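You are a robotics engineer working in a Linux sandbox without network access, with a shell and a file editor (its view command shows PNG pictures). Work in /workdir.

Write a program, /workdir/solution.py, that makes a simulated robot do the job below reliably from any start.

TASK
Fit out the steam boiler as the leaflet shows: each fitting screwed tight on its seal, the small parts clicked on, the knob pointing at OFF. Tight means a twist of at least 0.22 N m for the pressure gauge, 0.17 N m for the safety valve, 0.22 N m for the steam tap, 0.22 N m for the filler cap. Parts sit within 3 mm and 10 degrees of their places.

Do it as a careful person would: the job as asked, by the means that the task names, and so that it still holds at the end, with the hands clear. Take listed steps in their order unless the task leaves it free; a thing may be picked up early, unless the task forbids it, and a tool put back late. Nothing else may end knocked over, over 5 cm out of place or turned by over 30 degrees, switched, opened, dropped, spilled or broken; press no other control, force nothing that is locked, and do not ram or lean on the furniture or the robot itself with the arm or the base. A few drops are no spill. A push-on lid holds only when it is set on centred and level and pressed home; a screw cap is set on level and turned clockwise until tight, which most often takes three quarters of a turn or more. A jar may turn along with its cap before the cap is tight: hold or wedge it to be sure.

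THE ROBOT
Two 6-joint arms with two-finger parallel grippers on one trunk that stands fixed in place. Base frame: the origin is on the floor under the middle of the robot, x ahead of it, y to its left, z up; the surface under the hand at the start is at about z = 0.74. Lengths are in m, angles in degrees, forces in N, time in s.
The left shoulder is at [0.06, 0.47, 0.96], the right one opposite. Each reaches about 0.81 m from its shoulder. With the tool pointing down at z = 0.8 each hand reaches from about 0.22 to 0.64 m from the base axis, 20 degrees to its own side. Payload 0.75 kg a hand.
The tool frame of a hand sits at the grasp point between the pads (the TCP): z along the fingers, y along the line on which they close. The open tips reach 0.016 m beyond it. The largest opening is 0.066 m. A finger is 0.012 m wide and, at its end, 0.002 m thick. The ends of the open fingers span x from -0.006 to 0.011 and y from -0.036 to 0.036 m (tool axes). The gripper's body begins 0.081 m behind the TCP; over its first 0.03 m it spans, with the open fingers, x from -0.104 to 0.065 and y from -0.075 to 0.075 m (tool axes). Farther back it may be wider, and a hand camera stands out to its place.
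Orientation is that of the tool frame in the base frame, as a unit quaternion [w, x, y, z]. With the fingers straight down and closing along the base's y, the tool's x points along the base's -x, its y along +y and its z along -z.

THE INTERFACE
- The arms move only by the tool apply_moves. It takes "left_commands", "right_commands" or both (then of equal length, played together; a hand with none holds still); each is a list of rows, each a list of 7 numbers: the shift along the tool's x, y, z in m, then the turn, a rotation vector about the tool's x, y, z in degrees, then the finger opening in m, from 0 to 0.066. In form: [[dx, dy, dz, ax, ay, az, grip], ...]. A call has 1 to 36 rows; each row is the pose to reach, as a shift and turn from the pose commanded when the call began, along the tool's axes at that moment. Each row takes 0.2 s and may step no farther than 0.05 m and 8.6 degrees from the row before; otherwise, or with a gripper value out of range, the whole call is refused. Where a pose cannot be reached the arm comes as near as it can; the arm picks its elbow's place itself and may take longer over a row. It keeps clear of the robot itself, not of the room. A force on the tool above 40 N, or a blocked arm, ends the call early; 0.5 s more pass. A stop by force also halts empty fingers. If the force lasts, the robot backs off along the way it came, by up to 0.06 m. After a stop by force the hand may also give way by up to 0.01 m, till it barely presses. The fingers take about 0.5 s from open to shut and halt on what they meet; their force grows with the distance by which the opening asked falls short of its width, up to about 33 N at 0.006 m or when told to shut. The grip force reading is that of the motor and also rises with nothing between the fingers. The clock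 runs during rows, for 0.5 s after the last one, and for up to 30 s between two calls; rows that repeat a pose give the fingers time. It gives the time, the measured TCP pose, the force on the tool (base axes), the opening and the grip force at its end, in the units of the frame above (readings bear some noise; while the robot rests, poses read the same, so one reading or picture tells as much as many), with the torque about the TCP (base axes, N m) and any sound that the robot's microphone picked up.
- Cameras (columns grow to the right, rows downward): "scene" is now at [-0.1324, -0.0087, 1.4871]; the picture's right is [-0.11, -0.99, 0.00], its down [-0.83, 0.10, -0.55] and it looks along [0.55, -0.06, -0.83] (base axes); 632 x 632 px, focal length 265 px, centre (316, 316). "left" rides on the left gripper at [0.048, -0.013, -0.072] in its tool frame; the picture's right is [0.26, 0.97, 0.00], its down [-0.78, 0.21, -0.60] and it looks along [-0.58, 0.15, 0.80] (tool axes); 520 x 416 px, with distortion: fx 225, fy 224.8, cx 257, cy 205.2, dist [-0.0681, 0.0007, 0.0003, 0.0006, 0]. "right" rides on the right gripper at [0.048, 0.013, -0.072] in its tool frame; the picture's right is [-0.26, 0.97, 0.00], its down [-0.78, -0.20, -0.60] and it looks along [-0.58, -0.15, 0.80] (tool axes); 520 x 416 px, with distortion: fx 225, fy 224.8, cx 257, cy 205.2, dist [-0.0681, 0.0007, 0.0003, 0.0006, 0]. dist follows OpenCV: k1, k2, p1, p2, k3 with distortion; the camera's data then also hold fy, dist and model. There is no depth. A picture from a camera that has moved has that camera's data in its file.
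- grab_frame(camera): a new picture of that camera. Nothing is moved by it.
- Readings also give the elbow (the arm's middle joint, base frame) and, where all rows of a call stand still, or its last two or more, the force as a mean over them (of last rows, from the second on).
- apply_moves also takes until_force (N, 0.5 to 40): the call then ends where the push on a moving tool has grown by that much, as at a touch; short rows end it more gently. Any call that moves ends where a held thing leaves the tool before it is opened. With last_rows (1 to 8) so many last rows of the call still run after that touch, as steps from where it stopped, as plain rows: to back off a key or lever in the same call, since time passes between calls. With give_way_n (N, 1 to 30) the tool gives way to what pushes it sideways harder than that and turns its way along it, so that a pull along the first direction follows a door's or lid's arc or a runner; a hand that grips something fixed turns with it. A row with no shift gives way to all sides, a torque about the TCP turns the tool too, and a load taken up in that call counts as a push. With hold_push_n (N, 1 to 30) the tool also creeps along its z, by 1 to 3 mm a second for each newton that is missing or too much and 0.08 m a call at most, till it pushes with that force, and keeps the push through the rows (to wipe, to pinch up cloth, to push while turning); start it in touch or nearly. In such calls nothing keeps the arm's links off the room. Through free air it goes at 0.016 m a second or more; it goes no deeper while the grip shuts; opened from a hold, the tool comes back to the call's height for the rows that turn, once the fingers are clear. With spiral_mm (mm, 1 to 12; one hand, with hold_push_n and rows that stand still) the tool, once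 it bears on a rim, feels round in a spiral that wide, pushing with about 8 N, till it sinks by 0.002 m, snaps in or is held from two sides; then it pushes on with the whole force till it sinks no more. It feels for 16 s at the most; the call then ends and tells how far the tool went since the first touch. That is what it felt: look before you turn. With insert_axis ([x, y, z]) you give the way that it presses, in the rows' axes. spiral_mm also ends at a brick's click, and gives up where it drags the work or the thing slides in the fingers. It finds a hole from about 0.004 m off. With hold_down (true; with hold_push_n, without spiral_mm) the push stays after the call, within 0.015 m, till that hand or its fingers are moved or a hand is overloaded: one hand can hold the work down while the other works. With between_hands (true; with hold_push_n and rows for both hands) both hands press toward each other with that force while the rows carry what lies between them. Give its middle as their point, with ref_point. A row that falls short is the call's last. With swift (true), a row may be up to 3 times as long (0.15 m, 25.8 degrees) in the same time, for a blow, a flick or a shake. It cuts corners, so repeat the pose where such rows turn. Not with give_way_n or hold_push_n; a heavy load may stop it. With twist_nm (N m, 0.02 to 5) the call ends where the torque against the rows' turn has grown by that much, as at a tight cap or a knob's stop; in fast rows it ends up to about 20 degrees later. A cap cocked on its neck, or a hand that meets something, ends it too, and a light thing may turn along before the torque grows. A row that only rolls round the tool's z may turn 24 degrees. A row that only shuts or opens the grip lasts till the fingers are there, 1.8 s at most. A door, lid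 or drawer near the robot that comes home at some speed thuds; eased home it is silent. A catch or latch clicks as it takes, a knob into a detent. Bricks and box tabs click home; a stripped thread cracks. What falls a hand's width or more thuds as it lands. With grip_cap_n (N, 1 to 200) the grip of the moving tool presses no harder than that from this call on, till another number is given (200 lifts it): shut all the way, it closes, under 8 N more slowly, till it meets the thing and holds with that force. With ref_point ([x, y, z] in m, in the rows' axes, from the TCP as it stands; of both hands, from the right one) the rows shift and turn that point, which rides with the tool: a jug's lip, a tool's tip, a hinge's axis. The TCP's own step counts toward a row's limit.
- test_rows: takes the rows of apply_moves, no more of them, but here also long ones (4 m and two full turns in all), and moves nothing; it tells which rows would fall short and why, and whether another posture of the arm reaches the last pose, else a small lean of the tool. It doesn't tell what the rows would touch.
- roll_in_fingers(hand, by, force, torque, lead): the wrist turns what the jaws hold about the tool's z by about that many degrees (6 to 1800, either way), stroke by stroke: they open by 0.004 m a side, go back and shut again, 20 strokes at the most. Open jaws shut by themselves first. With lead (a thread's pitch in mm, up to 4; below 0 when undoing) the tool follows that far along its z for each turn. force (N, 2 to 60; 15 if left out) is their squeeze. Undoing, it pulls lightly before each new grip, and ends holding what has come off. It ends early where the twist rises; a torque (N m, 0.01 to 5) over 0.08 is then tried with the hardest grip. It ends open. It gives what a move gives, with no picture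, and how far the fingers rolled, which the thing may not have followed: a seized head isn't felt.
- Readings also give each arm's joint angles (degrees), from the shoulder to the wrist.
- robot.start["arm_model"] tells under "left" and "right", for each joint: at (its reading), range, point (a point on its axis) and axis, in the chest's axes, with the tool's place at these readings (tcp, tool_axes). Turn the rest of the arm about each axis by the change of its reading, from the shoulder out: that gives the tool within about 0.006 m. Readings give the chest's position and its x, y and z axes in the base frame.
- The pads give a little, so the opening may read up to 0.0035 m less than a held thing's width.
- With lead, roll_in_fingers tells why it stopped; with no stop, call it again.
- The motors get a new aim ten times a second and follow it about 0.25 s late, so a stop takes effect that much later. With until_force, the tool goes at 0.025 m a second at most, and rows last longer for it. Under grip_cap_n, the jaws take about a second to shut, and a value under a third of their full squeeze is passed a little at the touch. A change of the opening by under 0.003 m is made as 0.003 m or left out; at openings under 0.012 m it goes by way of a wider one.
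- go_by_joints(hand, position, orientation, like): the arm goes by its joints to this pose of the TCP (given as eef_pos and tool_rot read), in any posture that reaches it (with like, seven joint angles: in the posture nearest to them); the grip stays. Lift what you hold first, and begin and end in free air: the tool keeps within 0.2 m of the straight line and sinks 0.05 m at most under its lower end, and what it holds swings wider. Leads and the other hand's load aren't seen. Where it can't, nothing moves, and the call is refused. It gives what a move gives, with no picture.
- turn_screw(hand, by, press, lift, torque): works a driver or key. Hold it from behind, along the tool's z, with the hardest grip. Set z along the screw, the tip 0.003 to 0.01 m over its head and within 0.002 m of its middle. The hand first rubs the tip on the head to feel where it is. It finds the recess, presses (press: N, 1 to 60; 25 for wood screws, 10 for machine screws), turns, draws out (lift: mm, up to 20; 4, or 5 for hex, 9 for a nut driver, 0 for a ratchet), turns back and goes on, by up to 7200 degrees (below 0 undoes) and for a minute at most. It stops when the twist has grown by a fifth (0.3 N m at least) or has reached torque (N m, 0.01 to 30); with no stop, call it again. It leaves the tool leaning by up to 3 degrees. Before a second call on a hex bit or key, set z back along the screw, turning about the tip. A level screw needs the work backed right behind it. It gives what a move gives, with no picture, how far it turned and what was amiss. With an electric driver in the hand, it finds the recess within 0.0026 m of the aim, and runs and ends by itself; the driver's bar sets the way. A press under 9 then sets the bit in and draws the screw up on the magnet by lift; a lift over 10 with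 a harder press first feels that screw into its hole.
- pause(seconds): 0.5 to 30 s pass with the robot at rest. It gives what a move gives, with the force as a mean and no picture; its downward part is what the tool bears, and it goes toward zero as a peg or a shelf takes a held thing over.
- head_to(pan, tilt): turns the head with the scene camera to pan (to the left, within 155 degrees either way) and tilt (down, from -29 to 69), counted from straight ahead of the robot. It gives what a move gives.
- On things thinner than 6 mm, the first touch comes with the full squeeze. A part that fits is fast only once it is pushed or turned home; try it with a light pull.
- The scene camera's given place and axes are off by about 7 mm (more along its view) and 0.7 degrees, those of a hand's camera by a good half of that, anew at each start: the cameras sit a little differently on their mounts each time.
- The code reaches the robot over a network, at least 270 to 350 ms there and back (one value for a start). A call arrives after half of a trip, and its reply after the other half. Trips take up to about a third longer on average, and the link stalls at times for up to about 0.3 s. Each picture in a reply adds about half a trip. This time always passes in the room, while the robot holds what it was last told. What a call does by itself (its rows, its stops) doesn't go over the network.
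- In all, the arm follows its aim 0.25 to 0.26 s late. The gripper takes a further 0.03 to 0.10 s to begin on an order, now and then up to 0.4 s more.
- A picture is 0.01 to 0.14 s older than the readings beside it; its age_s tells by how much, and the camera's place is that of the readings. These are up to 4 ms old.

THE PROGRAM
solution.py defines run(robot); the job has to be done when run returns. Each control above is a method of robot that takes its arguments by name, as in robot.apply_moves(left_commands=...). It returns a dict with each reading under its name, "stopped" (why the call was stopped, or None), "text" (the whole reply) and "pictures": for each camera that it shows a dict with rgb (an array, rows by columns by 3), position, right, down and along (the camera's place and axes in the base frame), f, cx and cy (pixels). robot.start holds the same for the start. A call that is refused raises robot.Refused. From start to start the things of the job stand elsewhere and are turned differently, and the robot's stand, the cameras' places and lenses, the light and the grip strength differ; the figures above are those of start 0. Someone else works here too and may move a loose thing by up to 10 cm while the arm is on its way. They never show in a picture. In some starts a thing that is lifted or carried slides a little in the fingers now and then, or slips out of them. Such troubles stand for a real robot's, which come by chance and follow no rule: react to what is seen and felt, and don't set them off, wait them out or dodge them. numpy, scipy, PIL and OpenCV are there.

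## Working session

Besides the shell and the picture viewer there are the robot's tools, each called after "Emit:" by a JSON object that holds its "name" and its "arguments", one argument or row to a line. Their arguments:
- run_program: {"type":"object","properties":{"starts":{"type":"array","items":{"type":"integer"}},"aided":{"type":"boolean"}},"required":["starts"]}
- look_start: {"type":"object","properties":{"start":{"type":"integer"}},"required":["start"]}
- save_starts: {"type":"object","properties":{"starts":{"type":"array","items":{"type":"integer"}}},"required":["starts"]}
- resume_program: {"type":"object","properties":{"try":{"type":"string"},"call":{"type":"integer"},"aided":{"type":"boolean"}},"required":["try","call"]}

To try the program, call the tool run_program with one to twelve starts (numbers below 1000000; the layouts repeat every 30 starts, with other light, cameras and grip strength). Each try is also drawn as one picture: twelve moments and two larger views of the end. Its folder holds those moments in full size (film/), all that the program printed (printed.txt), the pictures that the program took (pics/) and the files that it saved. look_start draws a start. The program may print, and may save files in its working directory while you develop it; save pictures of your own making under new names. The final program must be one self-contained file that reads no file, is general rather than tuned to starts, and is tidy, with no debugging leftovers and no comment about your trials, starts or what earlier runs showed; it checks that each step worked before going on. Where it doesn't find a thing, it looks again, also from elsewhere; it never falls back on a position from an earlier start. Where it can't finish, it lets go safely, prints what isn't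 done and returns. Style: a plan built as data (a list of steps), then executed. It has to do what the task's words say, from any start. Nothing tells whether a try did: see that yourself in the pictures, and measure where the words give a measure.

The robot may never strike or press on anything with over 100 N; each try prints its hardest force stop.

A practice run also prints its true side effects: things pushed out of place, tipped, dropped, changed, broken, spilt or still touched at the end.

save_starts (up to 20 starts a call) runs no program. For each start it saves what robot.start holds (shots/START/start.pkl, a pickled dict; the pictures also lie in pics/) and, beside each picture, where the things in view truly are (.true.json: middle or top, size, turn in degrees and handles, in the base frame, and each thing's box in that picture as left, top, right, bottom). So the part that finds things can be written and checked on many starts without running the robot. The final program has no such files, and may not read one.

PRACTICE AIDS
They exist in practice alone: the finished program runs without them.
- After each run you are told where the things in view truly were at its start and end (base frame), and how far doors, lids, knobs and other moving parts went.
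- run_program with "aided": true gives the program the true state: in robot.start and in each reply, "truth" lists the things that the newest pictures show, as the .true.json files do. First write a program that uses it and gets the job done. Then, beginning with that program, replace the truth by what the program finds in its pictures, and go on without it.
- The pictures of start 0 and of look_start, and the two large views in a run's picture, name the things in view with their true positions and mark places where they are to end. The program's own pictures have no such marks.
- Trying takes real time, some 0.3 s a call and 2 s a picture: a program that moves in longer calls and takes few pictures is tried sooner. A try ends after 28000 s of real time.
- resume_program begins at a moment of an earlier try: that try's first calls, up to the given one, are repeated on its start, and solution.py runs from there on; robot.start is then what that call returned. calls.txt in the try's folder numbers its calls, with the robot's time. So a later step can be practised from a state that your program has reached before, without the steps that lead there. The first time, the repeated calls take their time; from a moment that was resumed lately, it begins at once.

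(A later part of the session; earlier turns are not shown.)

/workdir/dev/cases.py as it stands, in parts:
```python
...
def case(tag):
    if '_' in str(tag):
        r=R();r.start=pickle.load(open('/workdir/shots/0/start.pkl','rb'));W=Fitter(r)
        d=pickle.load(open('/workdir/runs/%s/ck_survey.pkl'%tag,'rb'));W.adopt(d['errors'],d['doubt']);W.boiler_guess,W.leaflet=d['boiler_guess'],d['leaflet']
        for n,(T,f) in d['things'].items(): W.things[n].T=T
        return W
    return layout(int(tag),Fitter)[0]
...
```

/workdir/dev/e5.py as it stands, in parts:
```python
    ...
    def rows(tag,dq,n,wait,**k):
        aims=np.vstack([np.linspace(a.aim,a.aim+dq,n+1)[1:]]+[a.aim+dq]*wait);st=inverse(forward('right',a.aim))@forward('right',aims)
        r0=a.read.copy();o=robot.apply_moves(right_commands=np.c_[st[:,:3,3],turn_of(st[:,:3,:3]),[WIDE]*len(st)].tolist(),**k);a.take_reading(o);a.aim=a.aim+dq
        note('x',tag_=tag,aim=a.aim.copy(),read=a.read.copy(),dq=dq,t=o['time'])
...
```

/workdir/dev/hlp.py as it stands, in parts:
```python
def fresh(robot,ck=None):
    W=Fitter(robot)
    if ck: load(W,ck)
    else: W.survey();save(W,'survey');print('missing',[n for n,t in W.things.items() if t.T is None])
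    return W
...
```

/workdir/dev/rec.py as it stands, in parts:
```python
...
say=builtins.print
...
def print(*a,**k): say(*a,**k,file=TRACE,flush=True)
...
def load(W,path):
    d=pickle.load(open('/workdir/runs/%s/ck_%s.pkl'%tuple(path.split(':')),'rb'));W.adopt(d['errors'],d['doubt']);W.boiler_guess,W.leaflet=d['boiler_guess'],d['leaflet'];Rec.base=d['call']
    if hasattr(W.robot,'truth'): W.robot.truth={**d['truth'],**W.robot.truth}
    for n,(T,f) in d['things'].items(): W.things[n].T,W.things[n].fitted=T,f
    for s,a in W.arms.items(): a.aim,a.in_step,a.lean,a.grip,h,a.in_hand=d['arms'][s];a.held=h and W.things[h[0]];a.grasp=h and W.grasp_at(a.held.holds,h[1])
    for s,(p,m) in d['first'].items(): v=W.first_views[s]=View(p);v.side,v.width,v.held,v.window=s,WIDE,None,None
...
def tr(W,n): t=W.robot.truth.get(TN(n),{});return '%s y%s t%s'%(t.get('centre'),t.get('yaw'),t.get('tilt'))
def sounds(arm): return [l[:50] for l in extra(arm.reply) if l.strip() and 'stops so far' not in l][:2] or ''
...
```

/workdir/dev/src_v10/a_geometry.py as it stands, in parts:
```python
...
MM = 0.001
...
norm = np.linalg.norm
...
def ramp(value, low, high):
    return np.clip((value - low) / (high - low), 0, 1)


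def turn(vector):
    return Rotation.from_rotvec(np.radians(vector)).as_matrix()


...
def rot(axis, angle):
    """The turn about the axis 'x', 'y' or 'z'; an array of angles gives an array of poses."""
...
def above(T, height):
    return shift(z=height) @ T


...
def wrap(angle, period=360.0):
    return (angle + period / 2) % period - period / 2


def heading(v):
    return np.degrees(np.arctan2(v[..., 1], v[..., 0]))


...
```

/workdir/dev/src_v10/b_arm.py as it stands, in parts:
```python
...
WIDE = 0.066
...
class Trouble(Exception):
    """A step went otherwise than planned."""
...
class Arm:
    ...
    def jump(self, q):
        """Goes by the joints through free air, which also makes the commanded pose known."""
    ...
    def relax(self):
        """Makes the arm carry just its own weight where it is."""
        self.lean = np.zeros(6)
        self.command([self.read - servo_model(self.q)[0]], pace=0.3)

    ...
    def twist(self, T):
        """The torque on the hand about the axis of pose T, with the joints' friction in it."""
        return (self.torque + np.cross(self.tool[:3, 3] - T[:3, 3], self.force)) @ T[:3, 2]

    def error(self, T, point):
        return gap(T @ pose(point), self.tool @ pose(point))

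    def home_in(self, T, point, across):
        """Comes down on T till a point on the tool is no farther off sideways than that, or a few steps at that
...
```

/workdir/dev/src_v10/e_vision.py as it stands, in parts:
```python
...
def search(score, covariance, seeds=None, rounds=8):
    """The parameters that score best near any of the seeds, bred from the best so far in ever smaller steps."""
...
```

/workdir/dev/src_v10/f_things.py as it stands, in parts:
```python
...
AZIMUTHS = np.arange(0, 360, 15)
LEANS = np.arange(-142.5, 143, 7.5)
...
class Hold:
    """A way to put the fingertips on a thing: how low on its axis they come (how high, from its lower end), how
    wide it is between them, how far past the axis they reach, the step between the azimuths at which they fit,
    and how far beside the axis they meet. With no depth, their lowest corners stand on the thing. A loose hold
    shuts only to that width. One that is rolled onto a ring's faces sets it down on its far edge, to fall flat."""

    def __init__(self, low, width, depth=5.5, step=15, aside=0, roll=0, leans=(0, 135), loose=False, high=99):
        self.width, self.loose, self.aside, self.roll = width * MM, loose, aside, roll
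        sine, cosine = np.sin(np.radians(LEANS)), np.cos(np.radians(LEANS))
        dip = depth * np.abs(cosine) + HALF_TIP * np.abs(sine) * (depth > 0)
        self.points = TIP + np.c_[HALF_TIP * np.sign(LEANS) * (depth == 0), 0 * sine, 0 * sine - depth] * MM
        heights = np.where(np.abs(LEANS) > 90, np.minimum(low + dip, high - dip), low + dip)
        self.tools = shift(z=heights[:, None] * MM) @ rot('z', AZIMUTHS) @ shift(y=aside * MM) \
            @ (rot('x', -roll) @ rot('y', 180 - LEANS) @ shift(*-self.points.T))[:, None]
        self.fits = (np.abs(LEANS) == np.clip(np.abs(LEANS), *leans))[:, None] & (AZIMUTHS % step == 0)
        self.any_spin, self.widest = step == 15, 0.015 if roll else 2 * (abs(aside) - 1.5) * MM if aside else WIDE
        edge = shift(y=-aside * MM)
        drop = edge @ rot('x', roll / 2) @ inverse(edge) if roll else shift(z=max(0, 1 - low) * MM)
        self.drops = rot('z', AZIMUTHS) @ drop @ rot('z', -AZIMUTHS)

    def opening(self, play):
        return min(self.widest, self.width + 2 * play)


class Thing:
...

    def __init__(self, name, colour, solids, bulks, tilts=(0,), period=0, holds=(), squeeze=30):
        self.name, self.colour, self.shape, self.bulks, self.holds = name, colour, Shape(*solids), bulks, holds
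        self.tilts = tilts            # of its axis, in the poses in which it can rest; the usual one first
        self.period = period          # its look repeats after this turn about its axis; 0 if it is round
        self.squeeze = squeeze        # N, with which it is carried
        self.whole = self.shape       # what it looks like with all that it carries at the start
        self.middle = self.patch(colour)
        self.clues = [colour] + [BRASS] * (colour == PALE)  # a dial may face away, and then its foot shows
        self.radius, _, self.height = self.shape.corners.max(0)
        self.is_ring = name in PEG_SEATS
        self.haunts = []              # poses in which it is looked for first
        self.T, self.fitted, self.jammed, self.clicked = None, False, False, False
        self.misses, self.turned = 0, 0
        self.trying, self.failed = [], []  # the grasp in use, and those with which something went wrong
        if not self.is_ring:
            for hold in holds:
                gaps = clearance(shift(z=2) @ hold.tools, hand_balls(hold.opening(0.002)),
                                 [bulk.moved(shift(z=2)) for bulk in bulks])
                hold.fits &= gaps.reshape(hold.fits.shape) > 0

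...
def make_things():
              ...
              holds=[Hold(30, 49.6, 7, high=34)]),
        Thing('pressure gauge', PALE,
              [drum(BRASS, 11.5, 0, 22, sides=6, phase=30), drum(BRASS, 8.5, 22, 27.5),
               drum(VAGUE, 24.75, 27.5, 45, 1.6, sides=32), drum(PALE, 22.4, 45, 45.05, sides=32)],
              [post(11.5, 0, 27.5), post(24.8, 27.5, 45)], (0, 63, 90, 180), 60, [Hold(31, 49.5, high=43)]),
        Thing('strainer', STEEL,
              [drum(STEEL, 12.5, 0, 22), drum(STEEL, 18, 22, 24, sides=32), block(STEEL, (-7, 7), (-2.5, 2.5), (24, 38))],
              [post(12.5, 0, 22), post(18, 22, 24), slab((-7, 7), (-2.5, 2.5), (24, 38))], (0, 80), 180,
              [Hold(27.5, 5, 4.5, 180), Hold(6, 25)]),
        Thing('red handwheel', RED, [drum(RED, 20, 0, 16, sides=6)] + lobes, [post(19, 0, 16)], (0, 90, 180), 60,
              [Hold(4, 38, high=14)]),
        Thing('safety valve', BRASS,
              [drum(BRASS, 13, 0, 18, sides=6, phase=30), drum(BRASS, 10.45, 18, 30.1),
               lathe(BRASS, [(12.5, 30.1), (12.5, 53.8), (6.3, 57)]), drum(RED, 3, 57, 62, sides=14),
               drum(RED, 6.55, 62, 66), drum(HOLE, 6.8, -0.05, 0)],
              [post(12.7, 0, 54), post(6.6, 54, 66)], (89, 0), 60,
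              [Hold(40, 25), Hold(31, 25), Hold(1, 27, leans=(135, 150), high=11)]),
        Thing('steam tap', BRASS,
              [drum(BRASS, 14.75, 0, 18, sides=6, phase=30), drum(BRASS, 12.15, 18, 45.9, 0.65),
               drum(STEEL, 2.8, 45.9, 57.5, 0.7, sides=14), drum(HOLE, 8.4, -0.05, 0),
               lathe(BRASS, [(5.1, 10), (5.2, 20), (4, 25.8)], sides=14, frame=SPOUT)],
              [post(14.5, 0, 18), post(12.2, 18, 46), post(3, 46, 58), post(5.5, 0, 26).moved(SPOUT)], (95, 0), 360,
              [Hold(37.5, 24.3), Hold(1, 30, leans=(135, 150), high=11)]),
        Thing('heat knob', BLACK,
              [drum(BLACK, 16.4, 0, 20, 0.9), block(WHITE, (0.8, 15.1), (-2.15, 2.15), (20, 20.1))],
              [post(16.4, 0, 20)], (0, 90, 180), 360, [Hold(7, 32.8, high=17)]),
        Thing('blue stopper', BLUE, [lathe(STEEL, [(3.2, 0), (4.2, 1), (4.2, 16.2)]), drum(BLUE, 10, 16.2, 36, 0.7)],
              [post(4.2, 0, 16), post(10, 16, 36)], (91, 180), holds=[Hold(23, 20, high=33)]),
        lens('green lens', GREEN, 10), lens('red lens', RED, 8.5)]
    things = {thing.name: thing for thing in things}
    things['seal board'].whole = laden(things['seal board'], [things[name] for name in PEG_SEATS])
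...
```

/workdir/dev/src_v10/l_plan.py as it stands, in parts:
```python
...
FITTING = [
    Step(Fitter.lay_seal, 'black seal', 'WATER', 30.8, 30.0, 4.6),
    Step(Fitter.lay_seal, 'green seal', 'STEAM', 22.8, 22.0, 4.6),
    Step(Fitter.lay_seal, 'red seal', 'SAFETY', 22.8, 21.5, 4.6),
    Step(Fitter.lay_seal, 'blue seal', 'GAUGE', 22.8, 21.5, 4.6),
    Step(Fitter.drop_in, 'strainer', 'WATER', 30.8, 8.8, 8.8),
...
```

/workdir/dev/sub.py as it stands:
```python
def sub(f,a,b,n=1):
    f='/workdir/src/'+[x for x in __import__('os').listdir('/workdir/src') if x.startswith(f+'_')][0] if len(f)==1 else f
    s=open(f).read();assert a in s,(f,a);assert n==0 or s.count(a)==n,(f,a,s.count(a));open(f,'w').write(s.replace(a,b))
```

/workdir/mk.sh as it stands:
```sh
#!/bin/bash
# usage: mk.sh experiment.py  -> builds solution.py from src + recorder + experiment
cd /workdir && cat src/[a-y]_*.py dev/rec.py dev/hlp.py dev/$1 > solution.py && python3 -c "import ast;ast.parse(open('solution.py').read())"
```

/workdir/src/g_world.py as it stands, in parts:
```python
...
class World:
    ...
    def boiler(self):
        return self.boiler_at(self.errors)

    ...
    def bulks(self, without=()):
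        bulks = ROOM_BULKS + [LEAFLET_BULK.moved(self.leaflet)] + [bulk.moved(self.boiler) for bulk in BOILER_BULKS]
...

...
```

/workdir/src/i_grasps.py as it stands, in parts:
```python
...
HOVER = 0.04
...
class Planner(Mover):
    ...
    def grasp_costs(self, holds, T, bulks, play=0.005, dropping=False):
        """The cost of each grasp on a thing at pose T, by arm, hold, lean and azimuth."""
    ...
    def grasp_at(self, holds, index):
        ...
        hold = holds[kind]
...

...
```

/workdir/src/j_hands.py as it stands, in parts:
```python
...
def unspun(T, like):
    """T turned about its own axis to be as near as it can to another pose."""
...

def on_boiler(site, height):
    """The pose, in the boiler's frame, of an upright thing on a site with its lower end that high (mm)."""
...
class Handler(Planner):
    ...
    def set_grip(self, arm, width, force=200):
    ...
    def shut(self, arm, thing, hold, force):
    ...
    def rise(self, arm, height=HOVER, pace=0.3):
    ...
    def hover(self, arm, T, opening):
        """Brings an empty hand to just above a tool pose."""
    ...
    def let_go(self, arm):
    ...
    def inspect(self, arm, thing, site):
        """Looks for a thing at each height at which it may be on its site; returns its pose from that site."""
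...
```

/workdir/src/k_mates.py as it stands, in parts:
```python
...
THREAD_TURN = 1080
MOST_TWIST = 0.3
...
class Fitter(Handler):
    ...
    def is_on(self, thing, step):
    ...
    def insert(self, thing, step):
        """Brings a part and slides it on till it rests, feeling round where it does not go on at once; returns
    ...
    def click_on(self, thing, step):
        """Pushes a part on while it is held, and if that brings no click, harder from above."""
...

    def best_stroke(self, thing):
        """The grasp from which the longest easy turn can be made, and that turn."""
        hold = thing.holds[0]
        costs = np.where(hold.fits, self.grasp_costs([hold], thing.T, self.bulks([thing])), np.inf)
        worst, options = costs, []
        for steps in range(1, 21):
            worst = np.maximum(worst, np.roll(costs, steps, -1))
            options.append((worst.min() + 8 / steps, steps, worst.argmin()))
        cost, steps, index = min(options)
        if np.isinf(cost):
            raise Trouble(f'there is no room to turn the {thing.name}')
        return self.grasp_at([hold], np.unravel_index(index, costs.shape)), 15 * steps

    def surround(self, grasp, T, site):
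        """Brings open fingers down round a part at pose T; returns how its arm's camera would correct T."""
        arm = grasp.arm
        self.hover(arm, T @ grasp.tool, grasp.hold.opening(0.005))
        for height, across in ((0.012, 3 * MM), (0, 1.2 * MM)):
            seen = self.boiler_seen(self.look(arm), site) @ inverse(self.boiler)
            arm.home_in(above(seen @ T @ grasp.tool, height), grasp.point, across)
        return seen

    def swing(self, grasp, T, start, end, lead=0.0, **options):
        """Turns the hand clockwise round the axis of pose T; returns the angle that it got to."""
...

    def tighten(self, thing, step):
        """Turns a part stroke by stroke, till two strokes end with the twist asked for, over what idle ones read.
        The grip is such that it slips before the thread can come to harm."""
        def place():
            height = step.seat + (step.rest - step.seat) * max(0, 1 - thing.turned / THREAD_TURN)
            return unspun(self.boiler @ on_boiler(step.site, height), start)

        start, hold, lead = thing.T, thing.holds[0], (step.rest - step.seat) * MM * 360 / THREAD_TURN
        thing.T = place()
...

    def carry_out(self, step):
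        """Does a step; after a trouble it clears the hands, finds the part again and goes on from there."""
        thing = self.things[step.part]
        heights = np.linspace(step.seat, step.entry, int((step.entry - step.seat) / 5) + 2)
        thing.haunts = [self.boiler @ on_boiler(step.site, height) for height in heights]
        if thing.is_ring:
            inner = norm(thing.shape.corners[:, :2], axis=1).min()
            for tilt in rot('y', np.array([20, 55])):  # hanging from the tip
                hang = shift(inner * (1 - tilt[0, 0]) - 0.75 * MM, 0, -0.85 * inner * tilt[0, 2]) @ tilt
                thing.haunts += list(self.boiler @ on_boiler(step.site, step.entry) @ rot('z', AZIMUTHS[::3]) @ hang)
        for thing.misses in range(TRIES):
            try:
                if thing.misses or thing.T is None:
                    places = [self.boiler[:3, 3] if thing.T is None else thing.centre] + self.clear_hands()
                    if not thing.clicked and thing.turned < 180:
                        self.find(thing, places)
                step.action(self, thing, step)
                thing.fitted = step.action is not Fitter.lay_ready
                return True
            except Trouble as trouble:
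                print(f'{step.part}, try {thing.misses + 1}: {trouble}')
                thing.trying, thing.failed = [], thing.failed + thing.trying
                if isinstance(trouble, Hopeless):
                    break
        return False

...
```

```bash
cd /workdir/dev && cat > tw.py <<'EOF'
"""tw.py RUN -> tightening summaries"""
import sys,glob,re,numpy as np
for part in ('filler cap','pressure gauge','safety valve','steam tap'):
  print(part)
  for f in sorted(glob.glob('/workdir/runs/%s_*/trace.txt'%sys.argv[1])):
    s=f.split('start')[1].split('/')[0];on=False;y0=None;rows=[];head=''
    for l in open(f):
        if l.startswith('=='): on=l.startswith('== '+part)
        if not on: continue
        w=l.split();m=re.search(r' y(-?[\d.]+) t',l)
        if w[0]=='sink' and m and not rows: y0=float(m[1])
        if w[0]=='strokes' and not head: head=' '.join(w[2:])
        if w[0]=='turn' and m: rows.append((float(w[1]),w[2],float(w[4]),float(m[1]),'S' if 'measured' in l else 'F' if 'FORCE' in l else ''))
    if not rows or y0 is None: continue
    tot=0;y=y0;out=[];idle=[]
    for a,g,M,yy,st in rows:
        d=(y-yy+20)%360-20;tot+=d;y=yy
        if tot>1040: out.append('%.0f:%.0f%s(%+.2f)'%(a,tot,st,M-np.median(idle)))
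        else: idle.append(M)
    print(' ',s,head,rows[0][1],'idle %.2f'%np.median(idle),' '.join(out[:7]),'...'+out[-1] if len(out)>7 else '')
EOF
python3 tw.py 083; python3 - <<'EOF'
import pickle
L=pickle.load(open('/workdir/runs/083_start66/log.pkl','rb'))
for n,k,o in L[::-1]:
    t=o.get('truth')
    if t:
        t=t.get('things',t) if isinstance(t,dict) else t
        x=[a for a in t if a['name']=='steam tap']
        if x: print(type(o['truth']), x[0]);break
EOF
```

```text
filler cap
  63 left 120 lean 23 g18 idle 0.16 120:1076(+0.17) 4:1076S(-0.43) 8:1079S(-0.42) 
  65 left 300 lean 0 g18 idle 0.10 187:1078S(-0.35) 6:1079S(-0.36) 
  66 left 285 lean 0 g18 idle 0.13 233:1079S(-0.72) 10:1079S(-0.44) 
  68 left 300 lean 0 g18 idle 0.08 181:1077S(-0.56) 17:1077S(-0.40) 
  69 left 285 lean 0 g17 idle 0.14 233:1078S(-0.53) 19:1078S(-0.46) 
  73 left 300 lean 0 g18 idle 0.10 179:1078S(-0.36) 33:1078S(-0.29) 
  75 left 300 lean 0 g16 idle 0.10 177:1078S(-0.39) 2:1079S(-0.39) 
  77 left 120 lean 23 g18 idle 0.15 120:1077(+0.23) 12:1079S(-0.55) 
pressure gauge
  63 left 75 lean 38 g17 idle 0.20 75:1053(-0.03) 30:1077S(-0.53) 60:1080(+0.57) 
  65 left 300 lean 0 g18 idle 0.11 183:1078S(-0.39) 10:1078S(-0.34) 
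  66 left 120 lean 30 g20 idle 0.29 120:1077(+0.45) 10:1078S(-0.57) 
  68 left 120 lean 38 g18 idle 0.41 120:1078(+0.52) 2:1078S(-0.80) 
  73 left 120 lean 38 g18 idle 0.37 120:1077(+0.38) 60:1081(+0.42) 
  75 left 120 lean 38 g16 idle 0.39 120:1079(+0.51) 60:1081(+0.46) 
  77 left 90 lean 38 g18 idle 0.30 90:1081(+0.55) 4:1082S(-0.60) 
safety valve
  63 right 75 lean 38 g31 idle 0.32 75:1073(+0.25) 60:1074(+0.30) 
  65 left 120 lean 38 g29 idle 0.36 120:1073(+0.29) 60:1074(+0.20) 
  66 left 75 lean 38 g33 idle 0.31 75:1069(+0.19) 21:1071S(-0.51) 
  68 right 120 lean 38 g28 idle 0.29 120:1073(+0.06) 43:1074S(-0.56) 60:1075(+0.33) 
  69 left 75 lean 38 g31 idle 0.29 75:1070(+0.18) 60:1074(+0.24) 
  73 right 120 lean 38 g31 idle 0.45 120:1070(+0.10) 120:1074(+0.20) 17:1075S(-0.81) 
  75 right 90 lean 38 g27 idle 0.23 90:1072(+0.30) 60:1073(+0.28) 
  77 right 75 lean 38 g31 idle 0.30 75:1064(-0.02) 18:1072S(-0.62) 6:1074S(-0.49) 
steam tap
  63 right 120 lean 30 g31 idle 0.26 120:1073(+0.21) 120:1074(+0.20) 120:1074(+0.23) 60:1075(+0.24) 
  65 right 105 lean 38 g30 idle 0.41 105:1047(-0.03) 105:1074(+0.14) 105:1074(+0.10) 105:1075(+0.05) 105:1075(+0.08) 105:1075(+0.11) 60:1076(+0.14) ...105:1077(+0.15)
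  66 right 90 lean 38 g33 idle 0.30 90:1073(+0.09) 90:1073(-0.06) 90:1074(+0.09) 90:1074(+0.13) 90:1074(-0.05) 60:1074(+0.14) 60:1074(+0.05) ...8:1079S(-0.49)
  68 right 300 lean 0 g28 idle 0.08 300:1075(+0.27) 60:1075(+0.23) 
  75 right 300 lean 0 g27 idle 0.11 300:1075(+0.17) 300:1077(+0.15) 4:1077S(-0.36) 60:1077(+0.17) 60:1077(+0.19) 35:1077S(-0.41) 
  77 right 120 lean 30 g32 idle 0.30 120:1078(+0.05) 120:1084(+0.26) 60:1084(+0.23) 
<class 'list'> {'name': 'steam tap', 'centre': [0.545, -0.039, 0.877], 'size': [0.04, 0.032, 0.057], 'yaw': 90.0, 'tilt': 0, 'foot_top_z': [0.849, 0.906]}
```

```bash
cd /workdir && grep -l -i "crack" runs/*/trace.txt runs/*/printed.txt runs/*/calls.txt 2>/dev/null | head; python3 - <<'EOF'
import pickle,glob,re,collections
c=collections.Counter()
for f in sorted(glob.glob('/workdir/runs/0[0-6]*/log.pkl'))[::3]:
    try: L=pickle.load(open(f,'rb'))
    except Exception: continue
    for n,k,o in L:
        for l in o.get('text','').split('\n'):
            if 'heard' in l: c[re.sub(r'[\d.]+','#',l)[:90]]+=1
for k,v in c.most_common(12): print(v,k)
EOF
grep -E '^ck|^==' runs/083_start68/trace.txt | tail -22 | tr '\n' ';'
```

```text
10 heard: snap
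1 heard: thud, thud, thud
1 heard: thud
== blue seal t671 c398;ck blue_seal 540;== strainer t879 c540;ck strainer 584;== filler cap t941 c584;ck filler_cap 720;== safety valve t1222 c720;ck safety_valve 833;== steam tap t1511 c833;ck steam_tap 907;== pressure gauge t1705 c907;ck pressure_gauge 1050;== red handwheel t2025 c1050;ck red_handwheel 1128;== green lens t2131 c1128;ck green_lens 1173;== red lens t2198 c1173;ck red_lens 1238;== blue stopper t2296 c1238;ck blue_stopper 1285;== heat knob t2365 c1285;ck heat_knob 1332;
```

```bash
cd /workdir && cat > dev/e37.py <<'EOF'
def main(robot):
    W=fresh(robot,'083_start68:steam_tap');th=W.things['steam tap'];step=FITTING[7];CUR[0]=th.name
    grasp,stroke=W.best_stroke(th);arm=grasp.arm;hold=grasp.hold
    T=th.T@rot('z',-stroke/2);seen=W.surround(grasp,T,step.site)
    def trial(g,T,nm,pace,span=40):
        if not arm.in_step: arm.jump(arm.q)
        W.swing(g,T,0,-6,pace=.3);W.swing(g,T,-6,0,pace=.3);arm.home_in(T@g.tool,g.point,1.2*MM);idle=arm.twist(T)
        W.set_grip(arm,0,200);w=arm.width
        a=W.swing(g,T,0,span,pace=pace,twist_nm=nm)
        say('nm %.2f pace %.2f w %.1f idle %.2f got %.0f M %.2f'%(nm,pace,w*1e3,idle,a,arm.twist(T)),tr(W,th.name),arm.stop[25:110],sounds(arm) if 'heard' in arm.reply['text'] else '')
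        if not arm.in_step: arm.relax()
        W.set_grip(arm,hold.opening(.004))
        if not arm.in_step: arm.jump(arm.q)
        W.swing(g,T,a,0,pace=.5)
    for nm,pace in ((.1,.1),(.15,.1),(.2,.1),(.25,.1),(.3,.1),(.2,.6),(.25,.6),(.3,.6),(.35,.6)): trial(grasp,seen@T,nm,pace)
    W.rise(arm);W.set_grip(arm,WIDE);W.inspect(arm,th,step.site)
    low=Hold(25,24.3,step=180)
    costs=np.where(low.fits,W.grasp_costs([low],th.T,W.bulks([th])),np.inf)
    g=W.grasp_at([low],np.unravel_index(costs.argmin(),costs.shape));arm=g.arm;say('low',costs.min(),arm.side,heading(th.T[:3,0]))
    T=unspun(W.boiler@on_boiler(step.site,step.seat),th.T);seen=W.surround(g,T,step.site)
    for nm in (.25,.3,.35,.4,.5,.6,.7,.85,1.0,1.3): trial(g,seen@T,nm,.12,70)
EOF
./mk.sh e37.py
```

```text
(no output)
```

Emit:
{"name": "resume_program", "arguments": {
  "try": "083_start68",
  "call": 907,
  "aided": true
}}

```text
start 68: the program ran to its end; ended at 1933 s after 101 calls; force stops 0; side effects: none; picture: runs/084_start68/film.png
truly, at the start (base frame, m): blue seal middle [0.461, 0.338, 0.764], turned -113.0 degrees; red seal middle [0.434, 0.273, 0.764], turned -113.0 degrees; green seal middle [0.53, 0.309, 0.764], turned -113.0 degrees; black seal middle [0.503, 0.245, 0.764], turned -113.0 degrees; strainer middle [0.337, 0.265, 0.759], turned -64.0 degrees; pressure gauge middle [0.551, -0.24, 0.762], turned 22.0 degrees; safety valve middle [0.395, -0.408, 0.753], turned -116.0 degrees; steam tap middle [0.416, -0.492, 0.751], turned -12.0 degrees; filler cap middle [0.597, -0.401, 0.769], turned 41.0 degrees; red handwheel middle [0.309, -0.341, 0.748], turned -155.0 degrees; red lamp lens middle [0.276, -0.067, 0.748], turned -156.0 degrees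; green lamp lens middle [0.323, 0.324, 0.748], turned 58.0 degrees; heat knob middle [0.376, -0.297, 0.75], turned -114.0 degrees; blue outlet stopper middle [0.481, -0.502, 0.75], turned 137.0 degrees; stopper stand middle [0.305, -0.255, 0.75], turned -90.0 degrees; fitting board middle [0.5, -0.355, 0.75], turned -90.0 degrees
truly, at the end (base frame, m): blue seal middle [0.494, 0.055, 0.847], turned 72.0 degrees; red seal middle [0.494, -0.046, 0.847], turned 60.0 degrees; green seal middle [0.495, -0.145, 0.847], turned -69.0 degrees; black seal middle [0.403, 0.055, 0.847], turned 154.0 degrees; strainer middle [0.404, 0.056, 0.868], turned 160.0 degrees; pressure gauge middle [0.551, -0.24, 0.762], turned 22.0 degrees; safety valve middle [0.495, -0.045, 0.882], turned -160.0 degrees; steam tap middle [0.5, -0.142, 0.877], turned 32.0 degrees; filler cap middle [0.403, 0.055, 0.872], turned 102.0 degrees; red handwheel middle [0.309, -0.341, 0.748], turned -155.0 degrees; red lamp lens middle [0.276, -0.067, 0.748], turned -156.0 degrees; green lamp lens middle [0.323, 0.324, 0.748], turned 58.0 degrees; heat knob middle [0.376, -0.297, 0.75], turned -114.0 degrees; blue outlet stopper middle [0.481, -0.502, 0.75], turned 137.0 degrees; leaflet middle [0.736, -0.114, 0.873], turned -96.0 degrees; fitting board middle [0.5, -0.355, 0.75], turned -90.0 degrees
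nm 0.10 pace 0.10 w 23.5 idle -0.00 got 40 M 0.28 [0.5, -0.142, 0.877] y35.0 t0  
nm 0.15 pace 0.10 w 23.5 idle 0.00 got 40 M 0.30 [0.5, -0.142, 0.877] y34.0 t0  
nm 0.20 pace 0.10 w 23.5 idle 0.02 got 40 M 0.24 [0.5, -0.142, 0.877] y33.0 t0  
nm 0.25 pace 0.10 w 23.5 idle -0.03 got 10 M -0.07 [0.5, -0.142, 0.877] y33.0 t0 hand): the torque grew by the amount asked; the commanded pose is now the measured on 
nm 0.30 pace 0.10 w 23.5 idle -0.01 got 40 M 0.26 [0.5, -0.142, 0.877] y33.0 t0  
nm 0.20 pace 0.60 w 23.5 idle -0.00 got 40 M 0.30 [0.5, -0.142, 0.877] y33.0 t0  
nm 0.25 pace 0.60 w 23.5 idle 0.01 got 40 M 0.29 [0.5, -0.142, 0.877] y32.0 t0  
nm 0.30 pace 0.60 w 23.5 idle 0.02 got 40 M 0.27 [0.5, -0.142, 0.877] y32.0 t0  
nm 0.35 pace 0.60 w 23.5 idle -0.02 got 40 M 0.22 [0.5, -0.142, 0.877] y32.0 t0  
Traceback (most recent call last):
  File "solution.py", line 2413, in run
    try: main(Rec(robot))
         ~~~~^^^^^^^^^^^^
  File "solution.py", line 2527, in main
    W.rise(arm);W.set_grip(arm,WIDE);W.inspect(arm,th,step.site)
                                     ~~~~~~~~~^^^^^^^^^^^^^^^^^^
  File "solution.py", line 2435, in <lambda>
    old=getattr(cls,name);setattr(cls,name,lambda *a,**k:f(old,*a,**k))
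                                                         ~^^^^^^^^^^^^
  File "solution.py", line 2473, in _
    T=old(W,arm,th,site);print('  seat c%d'%ncalls(),(T[:3,3]*1e3).round(1),'tilt %.1f head %.0f'%(angle_between(T[:3,2],UP),heading(T[:3,0])),tr(W,th.name));return T
  File "solution.py", line 2087, in inspect
    raise Trouble(f'the {thing.name} is not seen on its site')
<run_path>.Trouble: the steam tap is not seen on its site
```

```bash
cd /workdir && cat > dev/e37.py <<'EOF'
def main(robot):
    W=fresh(robot,'083_start68:steam_tap')
    def trial(th,g,T,nm,pace,span=40,grip=True):
        arm=g.arm
        if not arm.in_step: arm.jump(arm.q)
        arm.home_in(T@g.tool,g.point,1.2*MM);idle=arm.twist(T)
        if grip: W.set_grip(arm,0,200)
        w=arm.width
        a=W.swing(g,T,0,span,pace=pace,twist_nm=nm)
        say('nm %.2f w %.1f>%.1f idle %.2f got %.0f M %.2f'%(nm,w*1e3,arm.width*1e3,idle,a,arm.twist(T)),tr(W,th.name)[-17:],arm.stop[32:50],sounds(arm) if 'heard' in arm.reply['text'] else '')
        if not arm.in_step: arm.relax()
        W.set_grip(arm,g.hold.opening(.004))
        if not arm.in_step: arm.jump(arm.q)
        W.swing(g,T,a,0,pace=.3)
    for step,low in ((FITTING[7],Hold(25,24.3,step=180)),(FITTING[6],Hold(4,22.5,step=60))):
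        th=W.things[step.part];th.haunts=[th.T];CUR[0]=th.name
        g,stroke=W.best_stroke(th);W.hover(g.arm,th.T@rot('z',-stroke/2)@g.tool,WIDE);W.inspect(g.arm,th,step.site)
        costs=np.where(low.fits,W.grasp_costs([low],th.T,W.bulks([th])),np.inf)
        g=W.grasp_at([low],np.unravel_index(costs.argmin(),costs.shape));say(th.name,costs.min(),g.arm.side,LEANS[g.index[2]],heading(th.T[:3,0]),tr(W,th.name))
        T=unspun(W.boiler@on_boiler(step.site,step.seat),th.T);seen=W.surround(g,T,step.site)
        trial(th,g,seen@T,1,.12,15,False)
        for nm in (.05,.1,.15,.2,.25,.3,.4,.5,.6,.8,1.0,1.3): trial(th,g,seen@T,nm,.12,60)
        W.rise(g.arm,.06)
EOF
./mk.sh e37.py
```

```text
(no output)
```

Emit:
{"name": "resume_program", "arguments": {
  "try": "083_start68",
  "call": 907,
  "aided": true
}}

```text
start 68: the program ran to its end; ended at 2345 s after 195 calls; force stops 0; side effects: none; picture: runs/085_start68/film.png
truly, at the start (base frame, m): blue seal middle [0.461, 0.338, 0.764], turned -113.0 degrees; red seal middle [0.434, 0.273, 0.764], turned -113.0 degrees; green seal middle [0.53, 0.309, 0.764], turned -113.0 degrees; black seal middle [0.503, 0.245, 0.764], turned -113.0 degrees; strainer middle [0.337, 0.265, 0.759], turned -64.0 degrees; pressure gauge middle [0.551, -0.24, 0.762], turned 22.0 degrees; safety valve middle [0.395, -0.408, 0.753], turned -116.0 degrees; steam tap middle [0.416, -0.492, 0.751], turned -12.0 degrees; filler cap middle [0.597, -0.401, 0.769], turned 41.0 degrees; red handwheel middle [0.309, -0.341, 0.748], turned -155.0 degrees; red lamp lens middle [0.276, -0.067, 0.748], turned -156.0 degrees; green lamp lens middle [0.323, 0.324, 0.748], turned 58.0 degrees; heat knob middle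 [0.376, -0.297, 0.75], turned -114.0 degrees; blue outlet stopper middle [0.481, -0.502, 0.75], turned 137.0 degrees; stopper stand middle [0.305, -0.255, 0.75], turned -90.0 degrees; fitting board middle [0.5, -0.355, 0.75], turned -90.0 degrees
truly, at the end (base frame, m): blue seal middle [0.494, 0.055, 0.847], turned 72.0 degrees; red seal middle [0.494, -0.046, 0.847], turned 47.0 degrees; green seal middle [0.495, -0.145, 0.847], turned -70.0 degrees; black seal middle [0.403, 0.055, 0.847], turned 154.0 degrees; pressure gauge middle [0.551, -0.24, 0.762], turned 22.0 degrees; safety valve middle [0.495, -0.045, 0.882], turned -177.0 degrees; steam tap middle [0.5, -0.142, 0.877], turned 28.0 degrees; filler cap middle [0.403, 0.055, 0.872], turned 102.0 degrees; red handwheel middle [0.309, -0.341, 0.748], turned -155.0 degrees; red lamp lens middle [0.276, -0.067, 0.748], turned -156.0 degrees; green lamp lens middle [0.323, 0.324, 0.748], turned 58.0 degrees; heat knob middle [0.376, -0.297, 0.75], turned -114.0 degrees; blue outlet stopper middle [0.481, -0.502, 0.75], turned 137.0 degrees; leaflet middle [0.736, -0.114, 0.873], turned -96.0 degrees; stopper stand middle [0.305, -0.255, 0.75], turned -90.0 degrees; fitting board middle [0.5, -0.355, 0.75], turned -90.0 degrees
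steam tap 0.017438108 right 7.5 35.57976502723658 [0.5, -0.141, 0.877] y36.0 t0
nm 1.00 w 34.7>34.7 idle -0.04 got 15 M -0.01 , 0.877] y36.0 t0  
nm 0.05 w 23.5>23.5 idle -0.01 got 0 M -0.06 , 0.877] y36.0 t0 he torque grew by  
nm 0.10 w 23.5>23.5 idle -0.04 got 0 M 0.02 , 0.877] y36.0 t0 he torque grew by  
nm 0.15 w 23.5>23.5 idle -0.03 got 0 M -0.07 , 0.877] y36.0 t0 he torque grew by  
nm 0.20 w 23.5>23.5 idle 0.01 got 2 M -0.21 , 0.877] y36.0 t0 he torque grew by  
nm 0.25 w 23.5>24.1 idle -0.01 got 60 M 0.48 , 0.877] y34.0 t0  
nm 0.30 w 23.5>24.1 idle -0.01 got 60 M 0.49 , 0.877] y32.0 t0  
nm 0.40 w 23.5>24.1 idle -0.03 got 60 M 0.50 , 0.877] y31.0 t0  
nm 0.50 w 23.5>24.1 idle 0.01 got 60 M 0.49 , 0.877] y30.0 t0  
nm 0.60 w 23.5>24.1 idle -0.03 got 60 M 0.55 , 0.877] y30.0 t0  
nm 0.80 w 23.5>24.1 idle 0.02 got 60 M 0.54 , 0.877] y29.0 t0  
nm 1.00 w 23.5>24.1 idle -0.05 got 60 M 0.56 , 0.877] y28.0 t0  
nm 1.30 w 23.5>24.1 idle -0.01 got 60 M 0.60 , 0.877] y28.0 t0  
safety valve 0.22113892 right -22.5 140.12241754025513 [0.495, -0.045, 0.882] y-160.0 t0
nm 1.00 w 31.9>31.9 idle 0.07 got 15 M 0.22 0.882] y-160.0 t0  
nm 0.05 w 27.4>27.4 idle -0.15 got 2 M -0.21 0.882] y-160.0 t0 he torque grew by  
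nm 0.10 w 27.4>23.8 idle -0.11 got 31 M -0.39 0.882] y-160.0 t0 he torque grew by  
nm 0.15 w 27.4>23.8 idle -0.19 got 35 M -0.42 0.882] y-162.0 t0 he torque grew by  
nm 0.20 w 27.4>23.8 idle -0.20 got 35 M -0.41 0.882] y-162.0 t0 he torque grew by  
nm 0.25 w 27.4>23.8 idle -0.18 got 33 M -0.24 0.882] y-162.0 t0 he torque grew by  
nm 0.30 w 27.4>23.8 idle -0.15 got 33 M -0.32 0.882] y-163.0 t0 he torque grew by  
nm 0.40 w 27.4>23.8 idle -0.21 got 35 M -0.31 0.882] y-163.0 t0 he torque grew by  
nm 0.50 w 27.4>24.1 idle -0.20 got 37 M -0.36 0.882] y-164.0 t0 the torque grew by 
nm 0.60 w 27.4>24.1 idle -0.01 got 39 M -0.29 0.882] y-166.0 t0 the torque grew by 
nm 0.80 w 27.4>26.3 idle -0.21 got 60 M 0.70 0.882] y-170.0 t0  
nm 1.00 w 26.9>26.3 idle 0.00 got 60 M 0.34 0.882] y-174.0 t0  
nm 1.30 w 26.6>25.8 idle -0.20 got 60 M 0.74 0.882] y-177.0 t0
```

```bash
cd /workdir/dev && cat > ed2.py <<'EOF'
from sub import sub
import re
s=open('../src/k_mates.py').read()
a=s.index('    def best_stroke(');b=s.index('    def surround(')
s=s[:a]+'''    def best_stroke(self, thing, hold, longest=300):
        """The grasp from which the longest easy turn can be made, and that turn."""
        costs = self.grasp_costs([hold], thing.T, self.bulks([thing]))
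        worst, options = np.where(hold.fits, costs, np.inf), []
        for steps in range(1, longest // 15 + 1):
            worst = np.maximum(worst, np.roll(costs, steps, -1))
            options.append((worst.min() + 8 / steps, steps, worst.argmin()))
        cost, steps, index = min(options)
        if np.isinf(cost):
            raise Trouble(f'there is no room to turn the {thing.name}')
        return self.grasp_at([hold], np.unravel_index(index, costs.shape)), 15 * steps

    def look_over(self, thing, site):
        """Takes a camera over a part that can be turned; returns the part's pose from its site."""
        grasp, stroke = self.best_stroke(thing, thing.holds[0], 60)
        self.hover(grasp.arm, thing.T @ rot('z', -stroke / 2) @ grasp.tool, WIDE)
        return self.inspect(grasp.arm, thing, site)

'''+s[b:]
a=s.index('    def tighten(');b=s.index('    def carry_out(')
s=s[:a]+'''    def wrench(self, thing, grasp, T, stroke, pace, lead=0.0):
        """Grips a part, turns it and lets it go; returns the angle turned and the twist at the end, which is infinite
        if it has stopped the hand. The grip is such that it slips before a thread can come to harm."""
        arm = grasp.arm
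        self.shut(arm, thing, grasp.hold, (1.1 + 0.1 * thing.misses) / grasp.hold.width)
        angle = self.swing(grasp, T, 0, stroke, lead, pace=pace, twist_nm=MOST_TWIST)
        twist = np.inf if 'torque' in arm.stop else arm.twist(T) * arm.in_step
        if not arm.in_step:
            arm.relax()
        self.set_grip(arm, grasp.hold.opening(0.004))
        return angle, twist

    def run_down(self, thing, step):
        """Turns a part stroke by stroke till its thread is used up."""
        def place():
            height = step.seat + (step.rest - step.seat) * max(0, 1 - thing.turned / THREAD_TURN)
            return unspun(self.boiler @ on_boiler(step.site, height), thing.T)

        thing.T, lead = place(), (step.rest - step.seat) * MM * 360 / THREAD_TURN
        grasp, stroke = self.best_stroke(thing, thing.holds[0])
        arm, seen = grasp.arm, self.surround(grasp, thing.T, step.site)
        for _ in range(THREAD_TURN // stroke + 5):
            angle, twist = self.wrench(thing, grasp, seen @ thing.T, stroke, 0.6, lead)
            thing.turned += angle
            thing.T = place()
            if thing.turned > THREAD_TURN * (0.95 if np.isinf(twist) else 0.999):
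                break
            if arm.in_step:
                self.swing(grasp, seen @ thing.T, angle, 0, pace=0.9)
            if not arm.in_step or norm(arm.error(seen @ thing.T @ grasp.tool, grasp.point)[:3]) > 4 * MM:
                self.rise(arm)
                seen = self.surround(grasp, thing.T, step.site)
        self.rise(arm)

    def pull_tight(self, thing, step):
        """Whether a slow stroke, with the fingers on the part's flats if it has any, meets the twist asked for,
        over what the same stroke reads in the air."""
        T = thing.T = unspun(self.boiler @ on_boiler(step.site, step.seat), thing.T)
        grasp, stroke = self.best_stroke(thing, thing.spanner, 60)
        self.hover(grasp.arm, T @ grasp.tool, WIDE)
        self.swing(grasp, above(T, HOVER), 0, stroke, pace=0.25)
        idle = grasp.arm.twist(T)
        _, twist = self.wrench(thing, grasp, self.surround(grasp, T, step.site) @ T, stroke, 0.25)
        self.rise(grasp.arm, 0.06)
        return twist - max(idle, 0.1) > step.twist

    def screw_on(self, thing, step):
        if not self.is_on(thing, step):
            self.let_go(self.insert(thing, step)[0])
        for _ in range(3):
            if thing.turned < 0.95 * THREAD_TURN:
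                self.run_down(thing, step)
            proud = ramp(self.look_over(thing, step.site)[2, 3] / MM, step.seat, step.rest)
            if proud < 0.65 and self.pull_tight(thing, step):
                return
            thing.turned = THREAD_TURN * min(1 - proud, 0.7)
        thing.jammed = proud > 0.65
        raise Trouble(f'the {thing.name} does not come tight')

    def click_and_point(self, thing, step):
        """Clicks a knob on, and turns it till its mark points along the boiler's x."""
        self.click_on(thing, step)
        for _ in range(6):
            off = heading(self.look_over(thing, step.site)[:3, 0])
            if abs(off) < 4:
                return
            thing.T = unspun(self.boiler @ on_boiler(step.site, step.seat), thing.T)
            grasp, stroke = self.best_stroke(thing, thing.holds[0], int(abs(off)) + 15)
            T = thing.T @ rot('z', -stroke * (off < 0))
            self.wrench(thing, grasp, self.surround(grasp, T, step.site) @ T, np.clip(off, -stroke, stroke), 0.2)
            self.rise(grasp.arm)
        raise Trouble(f'the {thing.name} does not point at OFF')

'''+s[b:]
open('../src/k_mates.py','w').write(s)
sub('f','''    wide it is between them, how far past the axis they reach, the step between the azimuths at which they fit,
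    and how far beside''','''    wide it is between them, how far past the axis they reach, by how much their line may be off the thing's y,
    and how far beside''')
sub('f','depth=5.5, step=15, aside','depth=5.5, skew=90, aside')
sub('f','(AZIMUTHS % step == 0)','(np.abs(wrap(AZIMUTHS, 180)) <= skew)')
sub('f','step == 15,','skew == 90,')
sub('f','Hold(27.5, 5, 4.5, 180)','Hold(27.5, 5, 4.5, 0)')
sub('f','holds=(), squeeze=30):','holds=(), squeeze=30, spanner=None):')
sub('f','''        self.whole = self.shape ''','''        self.spanner = spanner        # the hold with which it is pulled tight, if its first one would slip
        self.whole = self.shape ''')
sub('f','''Hold(1, 27, leans=(135, 150), high=11)]),''','''Hold(1, 27, leans=(135, 150), high=11)], spanner=Hold(5, 27)),''')
sub('f','''Hold(1, 30, leans=(135, 150), high=11)]),''','''Hold(1, 30, leans=(135, 150), high=11)], spanner=Hold(5, 30.5, skew=15)),''')
sub('k','self.best_stroke(thing, thing.spanner, 60)','self.best_stroke(thing, thing.spanner or thing.holds[0], 60)')
EOF
python3 ed2.py && cat lay.py | head -30 && cat > t78.py <<'EOF'
from cases import *
seen=set()
for n in range(30):
    W=case(n);key=tuple((W.boiler[:2,3]*100).round().astype(int))
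    if key in seen: continue
    seen.add(key)
    for st in FITTING[:7]: W.things[st.part].T=W.boiler@on_boiler(st.site,st.seat)
    st=FITTING[7];th=W.things[st.part];o=[]
    for a in range(0,180,15):
        th.T=W.boiler@on_boiler(st.site,st.seat)@rot('z',a+6)
        try: g,k=W.best_stroke(th,th.spanner,60);o.append('%s%d'%(g.arm.side[0],k))
        except Trouble: o.append('---')
    v=W.things['safety valve'];th.T=None;g,k=W.best_stroke(v,v.spanner,60)
    print(n,W.boiler[:2,3].round(3),' '.join(o),'| valve',g.arm.side,k,LEANS[g.index[2]])
EOF
python3 t78.py
```

```text
from lib import *
import os
TN=lambda n:n.replace('blue stopper','blue outlet stopper').replace(' lens',' lamp lens')
class R: pass
def truth_of(s):
    d={}
    for f in glob.glob(f'/workdir/shots/{s}/pics/*.true.json'):
        for a in json.load(open(f))['things']: d[a['name']]=a
    for run in glob.glob(f'/workdir/runs/012_start{s}/log.pkl'):
        for n,k,o in getlog(run.split('/')[-2]): d={**things_of(o.get('truth')),**d}
    return d
def layout(s,cls=None):
    r=R();r.start=pickle.load(open(f'/workdir/shots/{s}/start.pkl','rb'));W=(cls or Handler)(r);f=f'/workdir/dev/cache_fix{s}.pkl'
    if not os.path.exists(f):
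        W.find_fixtures(r.start['pictures']['scene']);pickle.dump((W.boiler_guess,W.leaflet),open(f,'wb'))
    W.boiler_guess,W.leaflet=pickle.load(open(f,'rb'));d=truth_of(s)
    for n,th in W.things.items():
        a=d.get(TN(n))
        if a is None: continue
        tilt=a['tilt'] if a['tilt']>20 else 0
        yaw=a['yaw']+{'seal board':180,'steam tap':-90,'safety valve':180,'blue stopper':90}.get(n,0)
        floor=0.762 if n in PEG_SEATS else 0.75 if a['centre'][2]-min(a['size'])/2>.7455 and tilt or not tilt and a['foot_top_z'][0]>.747 else .74
        T=rot('z',yaw)@th.resting(tilt,0,0,floor)
        if n=='steam tap': T=T@rot('z',114)
        c=(th.shape.corners.min(0)+th.shape.corners.max(0))/2
        th.T=shift(*(np.array(a['centre'][:2])-apply(T,c)[:2]))@T
    return W,d
if __name__=='__main__':
    for s in range(30):
        W,d=layout(s);b=W.boiler[:2,3]
0 [ 0.44 -0.  ] r60 r60 r60 r60 r60 r60 r60 r60 r60 r60 r60 r60 | valve right 60 30.0
1 [0.49 0.05] r30 r45 r60 r60 r60 r60 r60 r60 l15 l15 l30 r30 | valve left 60 30.0
2 [ 0.48 -0.05] r60 r60 r60 r60 r60 r60 r60 r60 r60 r60 r60 r45 | valve right 60 30.0
4 [0.5  0.06] r30 r45 r45 r60 r60 r60 r60 r60 --- l15 l30 l30 | valve left 60 30.0
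5 [0.45 0.06] r45 r45 r60 r60 r60 r60 r60 r60 r60 l30 l45 l45 | valve left 60 22.5
6 [0.49 0.06] r30 r45 r60 r60 r60 r60 r60 r60 l15 l15 l30 l30 | valve left 60 30.0
7 [0.45 0.1 ] l45 l60 r45 r60 r60 r60 r60 r60 r45 l45 l45 l45 | valve left 60 15.0
8 [ 0.44 -0.05] r60 r60 r60 r60 r60 r60 r60 r60 r60 r60 r60 r60 | valve right 60 30.0
11 [ 0.45 -0.09] r60 r60 r60 r60 r60 r60 r60 r60 r60 r60 r60 r60 | valve right 60 22.5
12 [ 0.43 -0.09] r60 r60 r60 r60 r60 r60 r60 r60 r60 r60 r60 r60 | valve right 60 15.0
13 [ 0.45 -0.04] r60 r60 r60 r60 r60 r60 r60 r60 r60 r60 r60 r60 | valve right 60 30.0
14 [0.43 0.12] l60 l60 r45 r60 r60 r60 r60 r60 l60 l45 l60 l60 | valve left 60 15.0
15 [ 0.44 -0.02] r60 r60 r60 r60 r60 r60 r60 r60 r60 r60 r60 r60 | valve right 60 30.0
16 [0.51 0.04] r30 r45 r45 r60 r60 r60 r60 r60 --- l15 l15 r15 | valve left 45 30.0
18 [ 0.49 -0.1 ] r60 r60 r60 r60 r60 r60 r60 r60 r60 r60 r60 r60 | valve right 60 30.0
19 [0.44 0.05] r45 r60 r60 r60 r60 r60 r60 r60 r60 l30 l30 r30 | valve left 60 30.0
21 [0.51 0.07] r30 r45 r45 r60 r60 r60 r60 r60 l15 l15 l30 l30 | valve left 60 30.0
23 [0.53 0.01] r45 r45 r60 r60 r60 r60 r60 r60 --- --- r15 r30 | valve right 45 45.0
24 [0.45 0.05] r45 r60 r60 r60 r60 r60 r60 r60 r60 l30 l30 r30 | valve left 60 30.0
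25 [ 0.53 -0.04] r45 r60 r60 r60 r60 r60 r60 r60 --- r15 r30 r30 | valve right 60 45.0
26 [0.51 0.02] r45 r45 r60 r60 r60 r60 r60 r60 --- --- r15 r30 | valve right 60 45.0
27 [ 0.49 -0.05] r60 r60 r60 r60 r60 r60 r60 r60 r60 r30 r30 r45 | valve right 60 37.5
28 [0.5 0. ] r45 r60 r60 r60 r60 r60 r60 r60 r60 --- r15 r30 | valve right 60 45.0
29 [0.48 0.05] r45 r45 r60 r60 r60 r60 r60 r60 r45 l15 l30 r30 | valve left 60 30.0
```

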